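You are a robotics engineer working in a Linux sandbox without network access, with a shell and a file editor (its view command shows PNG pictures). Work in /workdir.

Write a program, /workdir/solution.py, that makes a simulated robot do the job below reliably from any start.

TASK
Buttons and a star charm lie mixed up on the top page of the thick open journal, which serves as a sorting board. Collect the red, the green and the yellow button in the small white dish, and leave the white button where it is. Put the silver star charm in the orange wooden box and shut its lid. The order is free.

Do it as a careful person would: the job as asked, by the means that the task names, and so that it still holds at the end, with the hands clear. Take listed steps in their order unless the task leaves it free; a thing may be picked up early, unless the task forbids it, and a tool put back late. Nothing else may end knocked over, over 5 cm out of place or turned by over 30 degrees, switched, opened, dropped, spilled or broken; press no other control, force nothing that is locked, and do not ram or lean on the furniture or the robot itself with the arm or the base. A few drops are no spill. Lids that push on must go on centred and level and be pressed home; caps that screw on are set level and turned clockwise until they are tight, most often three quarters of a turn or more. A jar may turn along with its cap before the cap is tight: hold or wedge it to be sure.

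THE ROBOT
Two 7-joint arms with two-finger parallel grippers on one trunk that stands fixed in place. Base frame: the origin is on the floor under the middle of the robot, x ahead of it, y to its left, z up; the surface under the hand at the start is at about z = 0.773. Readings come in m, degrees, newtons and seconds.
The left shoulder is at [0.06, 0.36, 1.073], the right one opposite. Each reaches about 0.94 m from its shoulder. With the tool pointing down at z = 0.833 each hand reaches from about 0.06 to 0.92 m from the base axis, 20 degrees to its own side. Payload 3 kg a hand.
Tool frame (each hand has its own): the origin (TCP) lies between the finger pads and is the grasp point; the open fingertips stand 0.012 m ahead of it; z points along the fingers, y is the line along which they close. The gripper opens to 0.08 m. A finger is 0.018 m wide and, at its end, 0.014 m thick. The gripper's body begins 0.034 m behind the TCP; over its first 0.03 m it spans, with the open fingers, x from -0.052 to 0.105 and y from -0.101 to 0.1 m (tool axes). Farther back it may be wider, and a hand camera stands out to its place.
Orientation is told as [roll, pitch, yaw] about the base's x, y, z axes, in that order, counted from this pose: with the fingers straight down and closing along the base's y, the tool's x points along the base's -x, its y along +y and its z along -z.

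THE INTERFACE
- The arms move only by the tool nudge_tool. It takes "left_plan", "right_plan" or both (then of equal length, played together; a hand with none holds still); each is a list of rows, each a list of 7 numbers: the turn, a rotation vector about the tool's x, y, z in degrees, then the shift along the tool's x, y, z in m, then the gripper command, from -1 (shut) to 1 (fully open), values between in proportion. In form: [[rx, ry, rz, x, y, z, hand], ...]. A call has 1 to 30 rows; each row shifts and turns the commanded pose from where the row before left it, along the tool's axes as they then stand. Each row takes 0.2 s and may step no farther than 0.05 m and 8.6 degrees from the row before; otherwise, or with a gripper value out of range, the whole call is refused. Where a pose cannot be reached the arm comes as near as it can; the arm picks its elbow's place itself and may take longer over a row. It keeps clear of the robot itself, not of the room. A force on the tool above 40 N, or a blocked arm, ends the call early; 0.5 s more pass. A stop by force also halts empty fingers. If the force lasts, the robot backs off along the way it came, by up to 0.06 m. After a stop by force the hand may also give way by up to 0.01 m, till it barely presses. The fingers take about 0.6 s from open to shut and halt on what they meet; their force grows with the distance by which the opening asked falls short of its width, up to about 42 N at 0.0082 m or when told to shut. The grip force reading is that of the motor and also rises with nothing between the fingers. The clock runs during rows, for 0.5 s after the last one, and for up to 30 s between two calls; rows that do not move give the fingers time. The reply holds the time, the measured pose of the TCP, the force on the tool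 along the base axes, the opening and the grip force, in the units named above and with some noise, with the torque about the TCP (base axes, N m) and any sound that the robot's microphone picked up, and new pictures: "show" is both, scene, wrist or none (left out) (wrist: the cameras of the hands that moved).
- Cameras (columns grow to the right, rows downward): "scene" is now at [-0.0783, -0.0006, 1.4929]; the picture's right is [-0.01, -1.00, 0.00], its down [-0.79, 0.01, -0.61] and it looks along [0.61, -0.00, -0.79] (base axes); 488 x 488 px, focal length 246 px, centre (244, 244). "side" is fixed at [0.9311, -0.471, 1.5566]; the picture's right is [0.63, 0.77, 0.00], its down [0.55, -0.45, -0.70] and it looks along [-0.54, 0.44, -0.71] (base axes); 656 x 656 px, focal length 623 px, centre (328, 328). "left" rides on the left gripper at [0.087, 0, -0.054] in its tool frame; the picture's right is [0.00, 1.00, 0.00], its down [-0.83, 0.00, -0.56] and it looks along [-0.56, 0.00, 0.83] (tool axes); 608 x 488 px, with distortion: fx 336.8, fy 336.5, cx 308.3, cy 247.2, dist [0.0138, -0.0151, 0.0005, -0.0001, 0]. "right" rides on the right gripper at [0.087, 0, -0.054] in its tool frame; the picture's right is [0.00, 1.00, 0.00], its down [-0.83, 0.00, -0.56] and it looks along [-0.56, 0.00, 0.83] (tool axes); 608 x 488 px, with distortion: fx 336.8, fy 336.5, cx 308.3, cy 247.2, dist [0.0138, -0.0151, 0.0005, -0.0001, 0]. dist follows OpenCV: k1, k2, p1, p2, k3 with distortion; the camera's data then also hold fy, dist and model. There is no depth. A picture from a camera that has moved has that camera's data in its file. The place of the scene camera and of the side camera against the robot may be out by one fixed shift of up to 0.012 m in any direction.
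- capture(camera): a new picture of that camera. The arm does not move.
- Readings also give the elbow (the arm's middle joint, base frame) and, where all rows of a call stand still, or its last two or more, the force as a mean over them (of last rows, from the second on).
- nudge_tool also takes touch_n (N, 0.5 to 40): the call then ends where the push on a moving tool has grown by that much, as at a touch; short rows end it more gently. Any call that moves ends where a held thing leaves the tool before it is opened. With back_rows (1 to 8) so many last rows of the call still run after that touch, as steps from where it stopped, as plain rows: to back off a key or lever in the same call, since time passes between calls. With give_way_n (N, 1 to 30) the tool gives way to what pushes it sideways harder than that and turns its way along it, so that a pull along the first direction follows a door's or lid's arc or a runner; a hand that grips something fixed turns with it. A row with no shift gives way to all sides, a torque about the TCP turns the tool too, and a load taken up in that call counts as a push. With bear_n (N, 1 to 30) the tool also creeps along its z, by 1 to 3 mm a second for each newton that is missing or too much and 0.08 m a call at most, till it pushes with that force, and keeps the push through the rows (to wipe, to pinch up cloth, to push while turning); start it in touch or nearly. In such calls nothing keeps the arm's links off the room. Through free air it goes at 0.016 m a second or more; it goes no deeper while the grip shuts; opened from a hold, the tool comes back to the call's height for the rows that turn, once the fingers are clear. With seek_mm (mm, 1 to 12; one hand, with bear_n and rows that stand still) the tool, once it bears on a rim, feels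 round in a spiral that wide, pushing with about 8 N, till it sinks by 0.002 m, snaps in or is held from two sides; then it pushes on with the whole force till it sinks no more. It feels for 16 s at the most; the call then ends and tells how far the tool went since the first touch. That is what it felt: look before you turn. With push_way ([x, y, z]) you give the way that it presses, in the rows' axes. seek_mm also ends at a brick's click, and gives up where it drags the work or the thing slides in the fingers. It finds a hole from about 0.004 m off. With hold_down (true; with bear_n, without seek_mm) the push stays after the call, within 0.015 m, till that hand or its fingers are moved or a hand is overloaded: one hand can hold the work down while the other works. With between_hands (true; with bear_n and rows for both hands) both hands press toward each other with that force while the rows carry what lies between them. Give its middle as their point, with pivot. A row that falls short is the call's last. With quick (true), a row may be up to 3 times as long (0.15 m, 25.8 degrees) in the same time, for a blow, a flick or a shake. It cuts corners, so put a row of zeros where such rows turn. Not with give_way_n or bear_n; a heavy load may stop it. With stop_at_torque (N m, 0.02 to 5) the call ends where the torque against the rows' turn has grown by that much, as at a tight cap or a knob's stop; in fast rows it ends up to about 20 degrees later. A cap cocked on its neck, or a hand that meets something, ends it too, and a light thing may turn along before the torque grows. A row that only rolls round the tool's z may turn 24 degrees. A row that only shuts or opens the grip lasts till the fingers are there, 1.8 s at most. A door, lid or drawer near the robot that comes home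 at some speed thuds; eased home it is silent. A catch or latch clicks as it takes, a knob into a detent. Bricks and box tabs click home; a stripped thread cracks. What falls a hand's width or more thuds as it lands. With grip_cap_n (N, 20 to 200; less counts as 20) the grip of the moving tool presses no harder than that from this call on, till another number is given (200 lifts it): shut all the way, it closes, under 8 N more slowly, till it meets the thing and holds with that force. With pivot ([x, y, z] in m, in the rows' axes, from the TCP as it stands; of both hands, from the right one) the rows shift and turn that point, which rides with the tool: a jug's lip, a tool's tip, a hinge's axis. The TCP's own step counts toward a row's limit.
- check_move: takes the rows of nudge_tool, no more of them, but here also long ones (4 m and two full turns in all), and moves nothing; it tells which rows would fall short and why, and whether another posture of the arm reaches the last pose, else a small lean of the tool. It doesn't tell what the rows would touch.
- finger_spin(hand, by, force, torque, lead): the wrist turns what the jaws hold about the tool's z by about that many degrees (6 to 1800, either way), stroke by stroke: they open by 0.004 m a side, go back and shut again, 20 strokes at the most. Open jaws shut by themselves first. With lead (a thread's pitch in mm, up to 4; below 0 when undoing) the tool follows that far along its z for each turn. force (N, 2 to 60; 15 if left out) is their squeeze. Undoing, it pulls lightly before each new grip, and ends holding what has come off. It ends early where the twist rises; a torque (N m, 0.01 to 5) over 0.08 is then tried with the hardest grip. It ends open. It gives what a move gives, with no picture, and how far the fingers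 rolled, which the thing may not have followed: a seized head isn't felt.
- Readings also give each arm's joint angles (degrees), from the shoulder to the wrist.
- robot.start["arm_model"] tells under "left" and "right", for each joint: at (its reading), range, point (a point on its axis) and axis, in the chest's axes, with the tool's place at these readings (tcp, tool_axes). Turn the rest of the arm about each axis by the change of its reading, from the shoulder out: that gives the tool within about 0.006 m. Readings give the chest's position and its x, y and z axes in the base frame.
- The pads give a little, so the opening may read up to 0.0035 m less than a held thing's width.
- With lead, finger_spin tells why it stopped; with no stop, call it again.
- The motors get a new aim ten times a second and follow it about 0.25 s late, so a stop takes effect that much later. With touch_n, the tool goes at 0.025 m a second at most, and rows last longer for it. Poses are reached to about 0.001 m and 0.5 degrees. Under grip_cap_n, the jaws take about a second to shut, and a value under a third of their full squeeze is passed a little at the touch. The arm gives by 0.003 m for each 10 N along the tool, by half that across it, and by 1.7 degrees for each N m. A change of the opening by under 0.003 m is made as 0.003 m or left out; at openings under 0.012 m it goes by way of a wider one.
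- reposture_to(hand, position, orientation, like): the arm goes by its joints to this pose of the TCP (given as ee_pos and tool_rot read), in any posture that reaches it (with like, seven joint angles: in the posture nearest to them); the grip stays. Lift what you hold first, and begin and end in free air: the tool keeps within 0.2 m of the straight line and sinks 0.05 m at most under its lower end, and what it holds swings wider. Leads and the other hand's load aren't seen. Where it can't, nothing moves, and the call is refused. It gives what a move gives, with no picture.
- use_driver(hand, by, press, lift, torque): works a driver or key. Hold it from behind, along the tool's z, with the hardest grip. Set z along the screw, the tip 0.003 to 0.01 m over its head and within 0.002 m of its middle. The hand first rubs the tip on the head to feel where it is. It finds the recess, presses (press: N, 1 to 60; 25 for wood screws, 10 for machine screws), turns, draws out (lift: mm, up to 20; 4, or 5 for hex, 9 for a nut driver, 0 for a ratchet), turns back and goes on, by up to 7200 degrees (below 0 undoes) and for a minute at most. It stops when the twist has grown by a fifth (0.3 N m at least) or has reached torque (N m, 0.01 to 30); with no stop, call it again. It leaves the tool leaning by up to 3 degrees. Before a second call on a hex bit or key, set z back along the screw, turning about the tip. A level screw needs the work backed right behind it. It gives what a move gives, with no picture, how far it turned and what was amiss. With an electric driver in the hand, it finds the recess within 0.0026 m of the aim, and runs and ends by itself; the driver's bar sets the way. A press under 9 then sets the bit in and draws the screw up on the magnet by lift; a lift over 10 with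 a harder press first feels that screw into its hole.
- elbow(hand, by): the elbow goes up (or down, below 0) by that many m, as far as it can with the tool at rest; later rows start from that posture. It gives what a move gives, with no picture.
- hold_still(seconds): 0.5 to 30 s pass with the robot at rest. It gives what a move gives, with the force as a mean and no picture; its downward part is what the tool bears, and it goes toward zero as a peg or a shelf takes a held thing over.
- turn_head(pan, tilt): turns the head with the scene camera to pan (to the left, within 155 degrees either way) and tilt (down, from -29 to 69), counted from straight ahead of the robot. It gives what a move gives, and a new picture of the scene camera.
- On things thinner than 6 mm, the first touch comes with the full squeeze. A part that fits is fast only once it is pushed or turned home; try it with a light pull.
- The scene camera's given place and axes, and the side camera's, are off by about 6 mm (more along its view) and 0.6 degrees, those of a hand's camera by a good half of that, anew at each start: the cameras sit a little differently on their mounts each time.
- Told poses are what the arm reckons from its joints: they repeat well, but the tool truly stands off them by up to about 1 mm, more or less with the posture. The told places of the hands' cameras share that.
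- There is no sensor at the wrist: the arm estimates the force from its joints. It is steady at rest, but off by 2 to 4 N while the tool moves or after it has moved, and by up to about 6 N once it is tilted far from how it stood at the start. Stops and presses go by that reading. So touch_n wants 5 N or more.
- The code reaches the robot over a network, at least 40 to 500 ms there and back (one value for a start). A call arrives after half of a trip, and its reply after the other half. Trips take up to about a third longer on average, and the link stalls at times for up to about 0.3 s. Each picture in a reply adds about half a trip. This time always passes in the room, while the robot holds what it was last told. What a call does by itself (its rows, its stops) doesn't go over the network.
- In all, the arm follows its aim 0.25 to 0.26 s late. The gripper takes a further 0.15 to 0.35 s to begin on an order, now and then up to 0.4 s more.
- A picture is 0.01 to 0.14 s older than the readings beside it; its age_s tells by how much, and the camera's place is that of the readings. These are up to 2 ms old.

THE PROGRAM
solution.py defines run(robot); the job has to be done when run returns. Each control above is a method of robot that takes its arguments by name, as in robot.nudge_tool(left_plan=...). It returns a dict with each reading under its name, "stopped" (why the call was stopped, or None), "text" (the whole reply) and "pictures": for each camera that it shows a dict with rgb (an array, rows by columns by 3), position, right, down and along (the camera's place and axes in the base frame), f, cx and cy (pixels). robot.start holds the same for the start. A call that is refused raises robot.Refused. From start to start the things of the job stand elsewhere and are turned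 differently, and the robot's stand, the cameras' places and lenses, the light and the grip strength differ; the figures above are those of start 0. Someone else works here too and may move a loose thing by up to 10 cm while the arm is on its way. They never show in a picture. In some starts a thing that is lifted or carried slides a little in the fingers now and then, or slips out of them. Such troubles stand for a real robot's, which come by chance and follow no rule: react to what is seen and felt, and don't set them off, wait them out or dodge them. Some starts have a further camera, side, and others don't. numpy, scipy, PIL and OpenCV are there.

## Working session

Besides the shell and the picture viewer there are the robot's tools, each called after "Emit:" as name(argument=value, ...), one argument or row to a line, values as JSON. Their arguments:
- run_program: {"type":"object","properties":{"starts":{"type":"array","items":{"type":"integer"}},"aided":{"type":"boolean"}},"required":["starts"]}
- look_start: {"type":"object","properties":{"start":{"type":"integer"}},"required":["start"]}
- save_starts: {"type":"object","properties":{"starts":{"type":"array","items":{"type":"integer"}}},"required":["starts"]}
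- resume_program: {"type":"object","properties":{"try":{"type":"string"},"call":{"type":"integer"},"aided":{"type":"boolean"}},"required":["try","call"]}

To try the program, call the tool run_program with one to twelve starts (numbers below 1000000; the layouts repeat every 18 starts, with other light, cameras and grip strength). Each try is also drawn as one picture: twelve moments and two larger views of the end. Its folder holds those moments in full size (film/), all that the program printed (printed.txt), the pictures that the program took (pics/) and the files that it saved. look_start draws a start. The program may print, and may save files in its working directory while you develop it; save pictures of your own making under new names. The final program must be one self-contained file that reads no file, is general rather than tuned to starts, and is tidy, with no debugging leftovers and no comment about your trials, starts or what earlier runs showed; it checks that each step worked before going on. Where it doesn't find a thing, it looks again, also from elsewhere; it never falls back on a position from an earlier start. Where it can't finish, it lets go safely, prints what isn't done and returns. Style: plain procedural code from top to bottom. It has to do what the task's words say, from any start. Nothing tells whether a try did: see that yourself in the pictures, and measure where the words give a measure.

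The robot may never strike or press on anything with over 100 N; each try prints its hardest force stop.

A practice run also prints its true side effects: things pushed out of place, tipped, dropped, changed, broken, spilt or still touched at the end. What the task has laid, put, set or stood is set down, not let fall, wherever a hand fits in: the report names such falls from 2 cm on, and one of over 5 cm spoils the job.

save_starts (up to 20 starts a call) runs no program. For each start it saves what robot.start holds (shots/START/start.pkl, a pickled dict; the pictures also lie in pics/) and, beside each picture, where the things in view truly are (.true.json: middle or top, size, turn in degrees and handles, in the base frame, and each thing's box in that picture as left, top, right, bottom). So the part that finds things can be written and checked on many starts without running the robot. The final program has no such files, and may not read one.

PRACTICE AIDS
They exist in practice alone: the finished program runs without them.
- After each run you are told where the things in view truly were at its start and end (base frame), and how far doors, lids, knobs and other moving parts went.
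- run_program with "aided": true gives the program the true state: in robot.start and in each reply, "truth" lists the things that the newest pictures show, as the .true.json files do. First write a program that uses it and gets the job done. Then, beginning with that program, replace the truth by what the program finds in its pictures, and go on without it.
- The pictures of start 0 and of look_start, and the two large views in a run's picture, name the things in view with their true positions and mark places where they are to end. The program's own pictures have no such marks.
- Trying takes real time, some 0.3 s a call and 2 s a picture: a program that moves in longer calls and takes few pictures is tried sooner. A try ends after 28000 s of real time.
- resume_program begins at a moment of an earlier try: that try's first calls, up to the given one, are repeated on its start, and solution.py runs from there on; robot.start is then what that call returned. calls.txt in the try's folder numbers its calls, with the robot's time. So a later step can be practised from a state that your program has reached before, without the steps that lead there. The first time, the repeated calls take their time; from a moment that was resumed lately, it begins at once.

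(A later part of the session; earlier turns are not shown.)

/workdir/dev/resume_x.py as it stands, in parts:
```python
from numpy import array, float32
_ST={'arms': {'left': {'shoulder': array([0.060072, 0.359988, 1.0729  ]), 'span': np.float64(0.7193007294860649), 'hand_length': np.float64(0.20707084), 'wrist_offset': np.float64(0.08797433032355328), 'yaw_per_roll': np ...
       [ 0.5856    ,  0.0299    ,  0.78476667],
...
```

```bash
cd /workdir; sed -E 's/array//g; s/ +/ /g; s/nudge //; s/np.float64//g' runs/017*/trace.txt | grep -v -E 'survey|spot box|^right|^left_(j|e)|chest'| cut -c1-130 | head -30
```

```text
 [1] left n11 t66.7 [0.4916, 0.0447, 0.8896] [0.1, 24.3, -165.1] w0.0 
 [2] left n20 t71.6 [0.5299, 0.055, 0.7998] [0.0, 23.7, -165.0] w0.0 
 [3] left n8 t73.8 [0.5345, 0.0567, 0.7906] [0.0, 23.7, -165.0] w0.0 stopped in row 6 (left hand): the force on the tool changed b
True
rise [-0.0002 0.0005 -0. ]
 [4] left n4 t75.5 [0.5205, 0.052, 0.7905] [-0.2, 24.3, -164.9] w0.0 
t: 75.5
left_tool_rot: [-0.2, 24.3, -164.9]
left_wrist_force: [4.9, 2.4, 5.5]
left_wrist_torque: [-0.13, 0.14, -0.11]
left_gripper_width: 0.0
left_gripper_force: 27.2
 [5] left n6 t77.6 [0.5087, 0.0496, 0.8138] [-0.2, 24.2, -164.9] w0.0 
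 [6] left n27 t84.6 [0.5722, 0.0264, 0.9799] [0.0, 11.7, -35.3] w0.037 PIC 
spot star [([0.5208, 0.0507, 0.7657, 4.9483])] [0.79, 0.14, 0.08]
 [7] left n14 t91.5 [0.3593, 0.478, 1.0758] [0.4, 0.1, 0.1] w0.037 
```

```bash
cd /workdir; wc -l dev/p1.py dev/p2.py; cat dev/build.sh
```

```text
  562 dev/p1.py
  801 dev/p2.py
 1363 total
#!/bin/bash
cd /workdir
if [ "$1" = final ]; then
  (sed '/^DEBUG = None/d' dev/p1.py; cat dev/p2.py) | grep -v -E '^\s*(LOG\(|if DEBUG is not None)' | cat -s | python3 -c "
import sys,re
s=sys.stdin.read()
s=re.sub(r'\n+(def |# -----)',r'\n\n\n\1',s)
s=re.sub(r'(\n#[^\n]*)\n\n\ndef ',r'\1\n\ndef ',s)
sys.stdout.write(s)" > solution.py
else
  cat dev/p1.py <(echo; echo) dev/p2.py dev/wrap.py $2 > solution.py
fi
python3 -c "import ast;ast.parse(open('/workdir/solution.py').read())"
```

```bash
cd /workdir; cat dev/p1.py
```

```text
"""Sort three buttons into the dish, put the silver star into the box and shut the box."""
import math

import cv2
import numpy as np
from scipy.ndimage import map_coordinates, median_filter
from scipy.optimize import minimize
from scipy.spatial.transform import Rotation

# Sizes in metres, angles in degrees.
TABLE_Z = 0.76
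WORK_AREA = ((0.18, 0.98), (-0.70, 0.70))
PILE_HEIGHT = 0.07            # small things may lie up to this far above the table
BUTTON_RADIUS, BUTTON_HEIGHT = 0.0108, 0.004
STAR_RADIUS, STAR_NOTCH, STAR_HEIGHT = 0.0119, 0.0055, 0.003
DISH_RADIUS, DISH_HEIGHT, DISH_FLOOR = 0.050, 0.0255, 0.004
BOX_LENGTH, BOX_DEPTH, BOX_HEIGHT, BOX_FLOOR = 0.100, 0.070, 0.028, 0.004
LID_THICKNESS, LID_OPEN = 0.006, 110.0

# Lowest hue, highest hue and least saturation.
COLOURS = {
    "red": (-20, 12, 0.42),
    "green": (85, 150, 0.25),
    "yellow": (41, 68, 0.48),
    "orange": (15, 42, 0.61),
}

STAR_SURE, STAR_MAYBE = 0.43, 0.17     # scores

UP = np.array([0.0, 0.0, 1.0])
TOOL_DOWN = np.diag([-1.0, 1.0, -1.0])
LEVEL = np.zeros(3)           # no lean
FINGERTIP = 0.012             # how far the fingertips stand ahead of the TCP
CAMERA_PLACE = np.array([0.087, 0.0, -0.054])     # in the tool frame
FULL_OPENING = 0.08
OPENING = 0.036               # leaves room on both sides of a button or the star
HIGH_Z = TABLE_Z + 0.22       # the TCP is above everything that stands on the table
HANDS = ("left", "right")
BUTTONS = ("red", "green", "yellow")
ATTEMPTS = 9


# ---------------------------------------------------------------- cameras

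def heading(degrees):
    """Level unit vector(s) in the given direction."""
    a = np.radians(degrees)
    return np.stack([np.cos(a), np.sin(a), np.zeros_like(a)], -1)


def wrap(degrees, period=360.0):
    return (degrees + period / 2) % period - period / 2


def apart(a, b):
    """Level distance between two points."""
    return math.hypot(a[0] - b[0], a[1] - b[1])


def direction(a, b):
    """The level direction from one point to another, in degrees."""
    return math.degrees(math.atan2(b[1] - a[1], b[0] - a[0]))


def in_work_area(points):
    (x0, x1), (y0, y1) = WORK_AREA
    x, y = points[..., 0], points[..., 1]
    return (x > x0) & (x < x1) & (y > y0) & (y < y1)


def tool_pose(reading, hand):
    turn = Rotation.from_euler("xyz", reading[hand + "_tool_rot"], degrees=True)
    return np.array(reading[hand + "_ee_pos"], float), turn.as_matrix() @ TOOL_DOWN


def white_balance(picture):
    """Gains that make the commonest pale colour of a picture neutral."""
    rgb = cv2.GaussianBlur(np.asarray(picture["rgb"], np.float32)[..., :3], (0, 0), 2)[::4, ::4].reshape(-1, 3)
    tint = np.log(rgb[(rgb.min(1) > 90) & (rgb.max(1) < 250)])
    tint -= tint.mean(1, keepdims=True)
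    cast = np.zeros(3)
    for radius in (0.14, 0.10, 0.07, 0.05, 0.04):
        near = np.linalg.norm(tint - cast, axis=1) < radius
        if near.sum() > 200:
            cast = np.median(tint[near], axis=0)
    return np.exp(-cast).astype(np.float32)


def make_view(picture, gains):
    """A picture with its camera model and the images that the finders work on."""
    rgb = np.asarray(picture["rgb"], np.float32)[..., :3] * gains
    hsv = cv2.cvtColor(cv2.GaussianBlur(rgb, (0, 0), 0.7) / 255, cv2.COLOR_RGB2HSV)
    hsv[..., 0] = (hsv[..., 0] + 60) % 360 - 60
    f = picture["f"]
    return {
        "log": np.log(rgb + 25),
        "tint": (rgb - rgb.mean(2, keepdims=True)) / 255,
        "hsv": hsv,
        "free": np.ones(rgb.shape[:2], np.uint8),
        "pos": np.array(picture["position"], float),
        "axes": np.array([picture["right"], picture["down"], picture["along"]], float),
        "lens": np.array([[f, 0, picture["cx"]], [0, picture.get("fy", f), picture["cy"]], [0, 0, 1]]),
        "dist": np.array(picture.get("dist", np.zeros(5)), float),
    }


def project(view, points):
    """Pixels of points given in the base frame."""
    c = (points - view["pos"]) @ view["axes"].T
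    depth = np.maximum(c[..., 2], 1e-3)
    x, y = np.clip(c[..., 0] / depth, -4, 4), np.clip(c[..., 1] / depth, -4, 4)
    k1, k2, p1, p2, k3 = view["dist"]
    r2 = np.minimum(x * x + y * y, 2.0)
    grow = 1 + r2 * (k1 + r2 * (k2 + r2 * k3))
    bent = np.stack([x * grow + 2 * p1 * x * y + p2 * (r2 + 2 * x * x),
                     y * grow + 2 * p2 * x * y + p1 * (r2 + 2 * y * y)], -1)
    return bent * view["lens"].diagonal()[:2] + view["lens"][:2, 2]


def on_level(view, pixels, z):
    """Where the rays through these pixels meet the level z."""
    flat = cv2.undistortPoints(np.array(pixels, float).reshape(-1, 1, 2), view["lens"], view["dist"])[:, 0]
    rays = np.c_[flat, np.ones(len(flat))] @ view["axes"]
    return view["pos"] + rays * ((z - view["pos"][2]) / np.minimum(rays[:, 2:], -1e-3))


def sample(image, pixels):
    at = [pixels[..., 1], pixels[..., 0]]
    if image.ndim == 2:
        return map_coordinates(image, at, order=1, mode="nearest")
    return np.stack([map_coordinates(image[..., k], at, order=1, mode="nearest") for k in range(3)], -1)


def is_free(view, pixels):
    """Which pixels lie in the picture and are not covered by the fingers."""
    return map_coordinates(view["free"], [pixels[..., 1], pixels[..., 0]], order=0) > 0


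def colour_mask(hsv, colour, strictness=1.0):
    low, high, saturation = COLOURS[colour]
    hue = hsv[..., 0]
    return (hue > low) & (hue < high) & (hsv[..., 1] > saturation * strictness) & (hsv[..., 2] > 0.1)


def fill_hull(mask, pixels, value=1):
    hull = cv2.convexHull(np.round(pixels * 16).astype(np.int32))
    cv2.fillConvexPoly(mask, hull, value, shift=4)


def corners(xs, ys, zs):
    return np.array([[x, y, z] for x in xs for y in ys for z in zs], float)


def disc(centre, radius):
    """Points spread evenly over a level disc."""
    k = np.arange(80) + 0.5
    return centre + heading(k * 137.5) * (radius * np.sqrt(k / 80))[:, None]


# ---------------------------------------------------------------- fitting outlines

def edge_points(start, end, count):
    """Points along a straight edge, each with a neighbour that gives the edge's direction."""
    at = start + (end - start) * ((np.arange(count) + 0.5) / count)[:, None]
    return np.stack([at, at + (end - start) * 0.01], 1)


def across(view, edges):
    """Pixels of edge points, and the unit normals there."""
    pixels = project(view, edges)
    along = pixels[:, 1] - pixels[:, 0]
    along /= np.linalg.norm(along, axis=1, keepdims=True) + 1e-12
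    return pixels[:, 0], np.stack([-along[:, 1], along[:, 0]], 1)


def edge_score(view, image, edges, gap, contrast):
    """How clearly the image steps across the edges (0 to 1); in a one-channel image it has to fall."""
    pixels, normals = across(view, edges)
    sides = sample(image, np.stack([pixels - gap * normals, pixels + gap * normals]))
    step = sides[0] - sides[1]
    if step.ndim == 2:
        step = np.linalg.norm(step, axis=1)
    return float(np.mean(step / (np.abs(step) + contrast)))


def climb(score, guess, steps):
    """The nearest maximum of score, searched in about the given steps."""
    n = len(guess)
    result = minimize(lambda u: -score(guess + u * steps), np.zeros(n), method="Nelder-Mead",
                      options={"initial_simplex": np.r_[np.zeros((1, n)), np.eye(n)],
                               "xatol": 0.02, "fatol": 1e-4, "maxfev": 300})
    return guess + result.x * steps, -result.fun


def fit_outline(view, image, outline, guess, gaps, contrast, turns=0):
    """Lay outline(pose, seen_as) on the image's edges, coarse to fine. A pose is x, y, z and some angles.

    Gives the pose, its score and the share of the outline that is in sight.
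    """
    pose, score, share = np.array(guess, float), 0.0, 0.0
    for gap in gaps:
        start = pose.copy()
        seen = is_free(view, project(view, outline(start, start)[:, 0]))
        share = float(seen.mean())
        if share < 0.3:
            return pose, 0.0, share
        smooth = cv2.GaussianBlur(image, (0, 0), 0.7 * gap)
        ray = start[:3] - view["pos"]
        pixel = np.linalg.norm(ray) / view["lens"][0, 0]
        # The third step runs along the line of sight, so that it changes only the apparent size.
        ways = np.eye(3 + turns)
        ways[2, :3] = ray / np.linalg.norm(ray)
        steps = np.array([pixel, pixel, 4 * pixel] + [1.5] * turns) * gap
        shift, score = climb(
            lambda u: edge_score(view, smooth, outline(start + u @ ways, start)[seen], gap, contrast),
            np.zeros(3 + turns), steps)
        pose = start + shift @ ways
    return pose, score, share


def outline_match(view, edges):
    """For each edge point, how well the picture's edge runs along it: about 0 by chance, 1 at best."""
    pixels, normals = across(view, edges)
    smooth = cv2.GaussianBlur(view["log"], (0, 0), 0.9)
    over, along = (((sample(smooth, pixels + way) - sample(smooth, pixels - way)) ** 2).sum(1)
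                   for way in (normals, normals[:, ::-1] * [1, -1]))
    return (over - along) / (over + along + 0.03 ** 2) * is_free(view, pixels)


def circle_edges(centre, radius, count=60):
    angles = np.arange(count) * 360.0 / count
    return centre + radius * np.stack([heading(angles), heading(angles + 0.5)], 1)


def top_view(view, z, cell, reach):
    """The picture as seen from straight above on level z: points, and the doubled-angle edge field."""
    (x0, x1), (y0, y1) = WORK_AREA
    x, y = view["pos"][:2]
    grid = np.mgrid[max(x0, x - reach):min(x1, x + reach):cell, max(y0, y - reach):min(y1, y + reach):cell]
    points = np.stack([grid[0], grid[1], np.full(grid[0].shape, z)], -1)
    pixels = project(view, points).astype(np.float32)
    blur = max(0.6, 0.4 * cell * view["lens"][0, 0] / (view["pos"][2] - z))
    image = cv2.remap(cv2.GaussianBlur(view["log"], (0, 0), blur), pixels, None, cv2.INTER_LINEAR)
    free = cv2.erode(cv2.remap(view["free"], pixels, None, cv2.INTER_NEAREST), np.ones((3, 3), np.uint8))
    gx, gy = cv2.Sobel(image, -1, 0, 1) / 8, cv2.Sobel(image, -1, 1, 0) / 8
    weight = free / ((gx * gx + gy * gy).sum(2) + 0.02 ** 2)
    return points, ((gx * gx - gy * gy).sum(2) * weight, 2 * (gx * gy).sum(2) * weight)


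def match_outline(field, edges, cell):
    """For every cell of a top view, how well the edges there run along this outline."""
    half = int(np.abs(edges[..., :2]).max() / cell) + 2
    rows, cols = (np.round(edges[:, 0, :2] / cell).astype(int) + half).T
    along = edges[:, 1] - edges[:, 0]
    doubled = 2 * np.arctan2(along[:, 1], along[:, 0])
    total = 0
    for part, value in zip(field, (-np.cos(doubled), -np.sin(doubled))):
        kernel = np.zeros((2 * half + 1, 2 * half + 1), np.float32)
        np.add.at(kernel, (rows, cols), value / len(edges))
        total = total + cv2.filter2D(part.astype(np.float32), -1, kernel, borderType=cv2.BORDER_CONSTANT)
    return total


def peaks(scores, least, count):
    """Indices of the highest local maxima."""
    tops = np.argwhere((scores > least) & (scores >= cv2.dilate(scores, np.ones((13, 13), np.uint8))))
    return sorted(map(tuple, tops), key=lambda at: -scores[at])[:count]


# ---------------------------------------------------------------- the hands' cameras

def pad_edges(width):
    """Outline of the two dark finger pads as the hand's camera sees them, in the tool frame."""
    near, far, tip, root, thick, thin = 0.0091, -0.0075, 0.0088, -0.0067, 0.00937, 0.00794
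    lines = [((near, thick - 0.001, tip), (near, 0.001, tip), 6),
             ((near, thick, root + 0.002), (near, thick, tip - 0.001), 10),
             ((far + 0.002, thin, root), (near - 0.003, thin, root), 8),
             ((far, 0.002, root), (far, thin - 0.001, root), 6)]
    pad = np.concatenate([edge_points(np.array(a), np.array(b), n) for a, b, n in lines]) + [0, width / 2, 0]
    return np.concatenate([pad, (pad * [1, -1, 1])[:, ::-1]])


def corrected(view, error):
    """The view with its camera shifted along its own axes and rolled about its line of sight."""
    roll = Rotation.from_euler("z", error[3], degrees=True).as_matrix()
    return dict(view, pos=view["pos"] + error[:3] @ view["axes"], axes=roll @ view["axes"])


def mount_error(reading, hand):
    """How far the hand's camera sits off its told place, from where it sees the pads; and a score."""
    view = make_view(reading["pictures"][hand], 1.0)
    position, axes = tool_pose(reading, hand)
    edges = position + pad_edges(reading[hand + "_gripper_width"]) @ axes.T
    dark = -view["log"].mean(2)
    smooth = cv2.GaussianBlur(dark, (0, 0), 1.5)
    shifts = np.mgrid[-44:45:2, -44:45:2].reshape(2, -1).T
    depth = (edges[:, 0].mean(0) - view["pos"]) @ view["axes"][2]
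    best, error = -1.0, None
    for nearer in np.arange(-0.015, 0.016, 0.0015):
        pixels, normals = across(corrected(view, np.array([0, 0, nearer, 0])), edges)
        at = pixels + shifts[:, None]
        scores = np.minimum(sample(smooth, at - 2 * normals) - sample(smooth, at + 2 * normals), 0.4).mean(1)
        if scores.max() > best:
            best = scores.max()
            error = np.r_[-shifts[scores.argmax()] * (depth - nearer) / view["lens"][0, 0], nearer, 0]
    brightness = -cv2.GaussianBlur(np.exp(view["log"]).mean(2), (0, 0), 0.8)
    for _ in range(2):
        error, score = climb(lambda e: edge_score(corrected(view, e), brightness, edges, 1.0, 30),
                             error, np.array([0.0004, 0.0004, 0.001, 0.3]))
    return error, score


def hand_view(reading, hand, error, gains):
    """The corrected view of a hand's camera, with the fingers masked."""
    view = corrected(make_view(reading["pictures"][hand], gains), error)
    position, axes = tool_pose(reading, hand)
    half = reading[hand + "_gripper_width"] / 2
    pad = corners((-0.0085, 0.010), (half - 0.001, half + 0.015), (-0.008, 0.0095))
    shank = np.r_[corners((-0.010, 0.011), (half + 0.006, half + 0.018), (-0.006,)),
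                  corners((-0.012, 0.013), (half + 0.004, half + 0.029), (-0.040,))]
    for part in (pad, shank):
        for side in (1, -1):
            fill_hull(view["free"], project(view, position + (part * [1, side, 1]) @ axes.T), 0)
    return view


# ---------------------------------------------------------------- finding things
# Each finder gives a list of poses, best first. A pose begins with the middle of the thing's underside.

def lies_low(pose, slack):
    return in_work_area(pose) and TABLE_Z - slack < pose[2] < TABLE_Z + PILE_HEIGHT + slack


def button_edges(view, pose):
    """A button's silhouette: its upper rim on the far side, its lower rim on the near side."""
    pixel = np.linalg.norm(pose[:3] - view["pos"]) / view["lens"][0, 0]
    edges = circle_edges(pose[:3], BUTTON_RADIUS - pixel, 40)     # the colour fades a pixel short of the rim
    away = (pose[:3] - view["pos"]) * [1, 1, 0]
    far = (edges - pose[:3]) @ away / (BUTTON_RADIUS * np.linalg.norm(away) + 1e-9)
    edges[..., 2] += BUTTON_HEIGHT * (0.5 + 0.3 * np.tanh(4 * far))
    return edges


def find_buttons(view, colour):
    mask = (colour_mask(view["hsv"], colour) & (view["free"] > 0)).astype(np.uint8)
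    mask = cv2.morphologyEx(mask, cv2.MORPH_CLOSE, np.ones((3, 3), np.uint8))
    found = []
    for blob in cv2.findContours(mask, cv2.RETR_EXTERNAL, cv2.CHAIN_APPROX_NONE)[0]:
        if len(blob) < 14:
            continue
        rim = on_level(view, cv2.convexHull(blob), TABLE_Z)
        middle, radius = cv2.minEnclosingCircle((rim[:, :2] * 1000).astype(np.float32))
        radius /= 1000
        area = cv2.contourArea(rim[:, :2].astype(np.float32))
        if not 0.7 < radius / BUTTON_RADIUS < 3.5 or area < 1.2 * radius ** 2:
            continue
        ray = np.r_[np.array(middle) / 1000, TABLE_Z] - view["pos"]
        guess = view["pos"] + ray * (BUTTON_RADIUS / radius) - UP * BUTTON_HEIGHT / 2
        slack = 0.25 * np.linalg.norm(ray)
        if not lies_low(guess, slack):
            continue
        gaps = (2.5, 1.2) if len(blob) > 80 else (1.2, 1.0)
        pose, score, share = fit_outline(view, view["tint"], lambda p, _: button_edges(view, p), guess, gaps, 0.1)
        middle = pose + UP * BUTTON_HEIGHT / 2
        inside, around = project(view, disc(middle, 0.0095)), project(view, circle_edges(middle, 0.0155)[:, 0])
        filled = sample(mask, np.round(inside[is_free(view, inside)])).sum() / max(is_free(view, inside).sum(), 1)
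        spilt = sample(mask, np.round(around)).mean()
        if DEBUG is not None: DEBUG.append((pose, score, filled, spilt, share))
        if share > 0.5 and score > 0.12 and filled > 0.2 and spilt < 0.15 and lies_low(pose, slack / 2):
            found.append((score + filled, pose))
    return [pose for _, pose in sorted(found, key=lambda item: -item[0])]


def star_edges(pose, eye=None):
    """A star's upper edges, and the lower edges of those of its sides that face the eye."""
    radii = np.where(np.arange(11) % 2, STAR_NOTCH, STAR_RADIUS)
    points = heading(pose[3] + 36.0 * np.arange(11)) * radii[:, None]
    at = points[:-1, None] + (points[1:] - points[:-1])[:, None] * np.linspace(0.12, 0.88, 6)[:, None]
    edges = np.stack([at, at + 0.01 * (points[1:] - points[:-1])[:, None]], 2) + pose[:3]
    upper = edges.reshape(-1, 2, 3) + UP * STAR_HEIGHT
    return upper if eye is None else np.r_[upper, edges[eye].reshape(-1, 2, 3)]


def star_sides_facing(view, pose):
    sides = star_edges(pose)[::6]
    outward = np.cross(sides[:, 1] - sides[:, 0], UP)
    toward = view["pos"] - pose[:3]
    return outward @ toward > 0.25 * np.linalg.norm(outward, axis=1) * np.linalg.norm(toward)


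def fit_star(view, guess):
    return fit_outline(view, view["log"], lambda p, s: star_edges(p, star_sides_facing(view, s)),
                       guess, (1.5, 1.0), 0.15, turns=1)


def star_score(view, pose):
    """How much this looks like the silver star: all ten edges, and an even face without colour."""
    top = pose[:3] + UP * STAR_HEIGHT
    face = project(view, np.r_[disc(top, 0.0045), top + 0.007 * heading(pose[3] + 72.0 * np.arange(5)).repeat(8, 0)])
    colours = sample(view["hsv"], face)
    hue, saturation, value = np.median(colours, 0)
    ground = sample(view["hsv"], project(view, circle_edges(top, 0.0135)[:, 0]))
    on_blue = np.mean((ground[:, 0] > 190) & (ground[:, 0] < 260) & (ground[:, 1] > 0.25)) > 0.6
    printed = on_blue and 20 < hue < 80 and saturation > 0.06
    sides = np.sort(outline_match(view, star_edges(pose)).reshape(10, -1).mean(1))
    score = (sides.mean() + sides[:4].mean()) / 2 - 2 * np.std(np.log(colours[:, 2] + 0.1))
    if DEBUG is not None: DEBUG.append((pose, score, saturation, value, printed))
    return 0.0 if printed or saturation > 0.27 else score


def glares(view, pose):
    """Whether a star is so bright that any metal would look like silver."""
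    return np.median(sample(view["hsv"][..., 2], project(view, disc(pose[:3] + UP * STAR_HEIGHT, 0.0045)))) > 0.9


def star_candidates(view):
    """Score and pose of what might be the silver star. A pose's fourth number is the direction of one point."""
    cell, guesses = 0.0008, []
    for z in TABLE_Z + np.linspace(0.005, PILE_HEIGHT - 0.005, 4):
        if view["pos"][2] - z < 0.04:
            continue
        points, field = top_view(view, z, cell, min(0.3, 1.8 * (view["pos"][2] - z)))
        if min(points.shape[:2]) < 40:
            continue
        turns = np.arange(0.0, 72.0, 8.0)
        scores = np.array([match_outline(field, star_edges(np.array([0, 0, 0, turn])), cell) for turn in turns])
        for at in peaks(scores.max(0), 0.3, 5):
            best = scores[:, at[0], at[1]]
            guesses.append((best.max(), np.r_[points[at] - UP * STAR_HEIGHT, turns[best.argmax()]]))
    found, tried = [], []
    for _, guess in sorted(guesses, key=lambda item: -item[0]):
        pixel = project(view, guess[:3])
        if len(tried) >= 8 or any(np.linalg.norm(pixel - other) < 8 for other in tried):
            continue
        tried.append(pixel)
        pose, _, share = fit_star(view, guess)
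        if share > 0.6 and lies_low(pose, 0.03):
            found.append((star_score(view, pose), pose))
    return sorted(found, key=lambda item: -item[0])


def find_stars(view, least=STAR_SURE):
    if "stars" not in view:
        view["stars"] = star_candidates(view)
    return [pose for score, pose in view["stars"] if score > least]


def find_dishes(view):
    cell = 0.002
    points, field = top_view(view, TABLE_Z + DISH_HEIGHT, cell, 1.0)
    scores = match_outline(field, circle_edges(np.zeros(3), DISH_RADIUS, 160), cell)
    found = []
    for at in peaks(scores, 0.25, 6):
        pose, _, share = fit_outline(view, view["log"], lambda p, _: circle_edges(p + UP * DISH_HEIGHT, DISH_RADIUS),
                                     points[at] - UP * DISH_HEIGHT, (2.0, 1.0), 0.2)
        rim = pose + UP * DISH_HEIGHT
        wall = project(view, circle_edges(rim - UP * 0.003, 0.88 * DISH_RADIUS, 90)[:, 0])
        wall = wall[is_free(view, wall)]
        slack = 0.08 * np.linalg.norm(rim - view["pos"])
        if share < 0.5 or len(wall) < 30 or not -slack < pose[2] - TABLE_Z < slack + 0.015:
            continue
        pale = np.mean(sample(view["hsv"][..., 1], wall) < 0.22)
        rough = np.abs(np.diff(sample(view["log"], wall).mean(1))).mean()
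        score = (outline_match(view, circle_edges(rim, DISH_RADIUS)).mean() / share - 6 * rough) * math.sqrt(share)
        if DEBUG is not None: DEBUG.append((pose, score, pale, share))
        if score > 0.55 and pale > 0.7:
            found.append((score, pose))
    return [pose for _, pose in sorted(found, key=lambda item: -item[0])]


def box_axes(pose):
    """Rows: from the box's front to its hinge, along the hinge, up."""
    return np.array([heading(pose[3]), heading(pose[3] + 90), UP])


def box_parts(pose):
    """Corners of the body and of the lid. A box's pose: x, y, z, direction of the hinge's side, lid angle."""
    ends = (-BOX_LENGTH / 2, BOX_LENGTH / 2)
    body = corners((-BOX_DEPTH / 2, BOX_DEPTH / 2), ends, (0, BOX_HEIGHT))
    c, s = math.cos(math.radians(pose[4])), math.sin(math.radians(pose[4]))
    lid = corners((-BOX_DEPTH, 0), ends, (0, LID_THICKNESS)) @ np.array([[c, 0, -s], [0, 1, 0], [s, 0, c]])
    return pose[:3] + np.array([body, lid + [BOX_DEPTH / 2, 0, BOX_HEIGHT]]) @ box_axes(pose)


def box_mask(view, pose):
    mask = np.zeros_like(view["free"])
    for part in box_parts(pose):
        fill_hull(mask, project(view, part))
    return mask


def box_edges(pose):
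    first, second = np.array([(i, i + k) for k in (1, 2, 4) for i in range(8) if not i & k]).T
    parts = box_parts(pose)
    start, run = parts[:, first, None], (parts[:, second] - parts[:, first])[:, :, None]
    at = start + run * np.linspace(0.1, 0.9, 9)[:, None]
    return np.stack([at, at + 0.01 * run], 3).reshape(-1, 2, 3)


def box_silhouette(view):
    """An outline for fit_outline: those edges of the box that lie on its silhouette."""
    chosen = {}

    def outline(pose, seen_as):
        if seen_as.tobytes() not in chosen:
            pixels, normals = across(view, box_edges(seen_as))
            hulls = [cv2.convexHull(project(view, part).astype(np.float32)) for part in box_parts(seen_as)]
            chosen[seen_as.tobytes()] = [
                np.array([all(cv2.pointPolygonTest(hull, tuple(map(float, p)), False) < 0 for hull in hulls)
                          for p in pixels + side * 0.3 * normals]) for side in (1, -1)]
        ahead, behind = chosen[seen_as.tobytes()]
        edges = box_edges(pose)
        return np.r_[edges[ahead], edges[behind][:, ::-1]]
    return outline


def box_overlap(view, orange, pose):
    """Overlap over union of the box's silhouette and an orange patch."""
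    mask = (box_mask(view, pose) & view["free"]) > 0
    return (mask & orange).sum() / max((mask | orange).sum(), 1)


def find_boxes(view):
    """Boxes with their lids open."""
    mask = (colour_mask(view["hsv"], "orange") & (view["free"] > 0)).astype(np.uint8)
    mask = cv2.morphologyEx(mask, cv2.MORPH_CLOSE, np.ones((7, 7), np.uint8))
    found = []
    for blob in cv2.findContours(mask, cv2.RETR_EXTERNAL, cv2.CHAIN_APPROX_SIMPLE)[0]:
        ground = on_level(view, blob, TABLE_Z + BOX_HEIGHT)
        if not 0.0035 < cv2.contourArea(ground[:, :2].astype(np.float32)) < 0.08 or not in_work_area(ground.mean(0)):
            continue
        orange = cv2.drawContours(np.zeros_like(mask), [blob], -1, 1, -1) & view["free"] > 0
        middle = np.argwhere(orange).mean(0)[::-1]
        guesses = []
        for turn in range(0, 360, 10):
            pose = np.r_[on_level(view, middle, TABLE_Z + BOX_HEIGHT)[0, :2], TABLE_Z, turn, LID_OPEN]
            for _ in range(3):
                drawn = cv2.moments(box_mask(view, pose) & view["free"], True)
                if drawn["m00"] > 0:
                    ends = on_level(view, [middle, (drawn["m10"] / drawn["m00"], drawn["m01"] / drawn["m00"])],
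                                    TABLE_Z + 1.5 * BOX_HEIGHT)
                    pose[:3] += ends[0] - ends[1]
            guesses.append((box_overlap(view, orange, pose), pose))
        tried = []
        for _, guess in sorted(guesses, key=lambda item: -item[0]):
            if len(tried) == 3 or any(abs(wrap(guess[3] - turn)) < 35 for turn in tried):
                continue
            tried.append(guess[3])
            silhouette = box_silhouette(view)
            pose, score, share = fit_outline(
                view, view["hsv"][..., 1], lambda p, s: silhouette(np.r_[p, LID_OPEN], np.r_[s, LID_OPEN]),
                guess[:4], (5.0, 2.5, 1.2), 0.1, turns=1)
            pose = np.r_[pose, LID_OPEN]
            overlap = box_overlap(view, orange, pose)
            if DEBUG is not None: DEBUG.append((pose, score, overlap, share))
            slack = 0.08 * np.linalg.norm(pose[:3] - view["pos"])
            if share > 0.5 and score > 0.5 and overlap > 0.7 and -slack < pose[2] - TABLE_Z < slack + 0.015:
                found.append((score + overlap, pose))
    return [pose for _, pose in sorted(found, key=lambda item: -item[0])]


DEBUG = None
```

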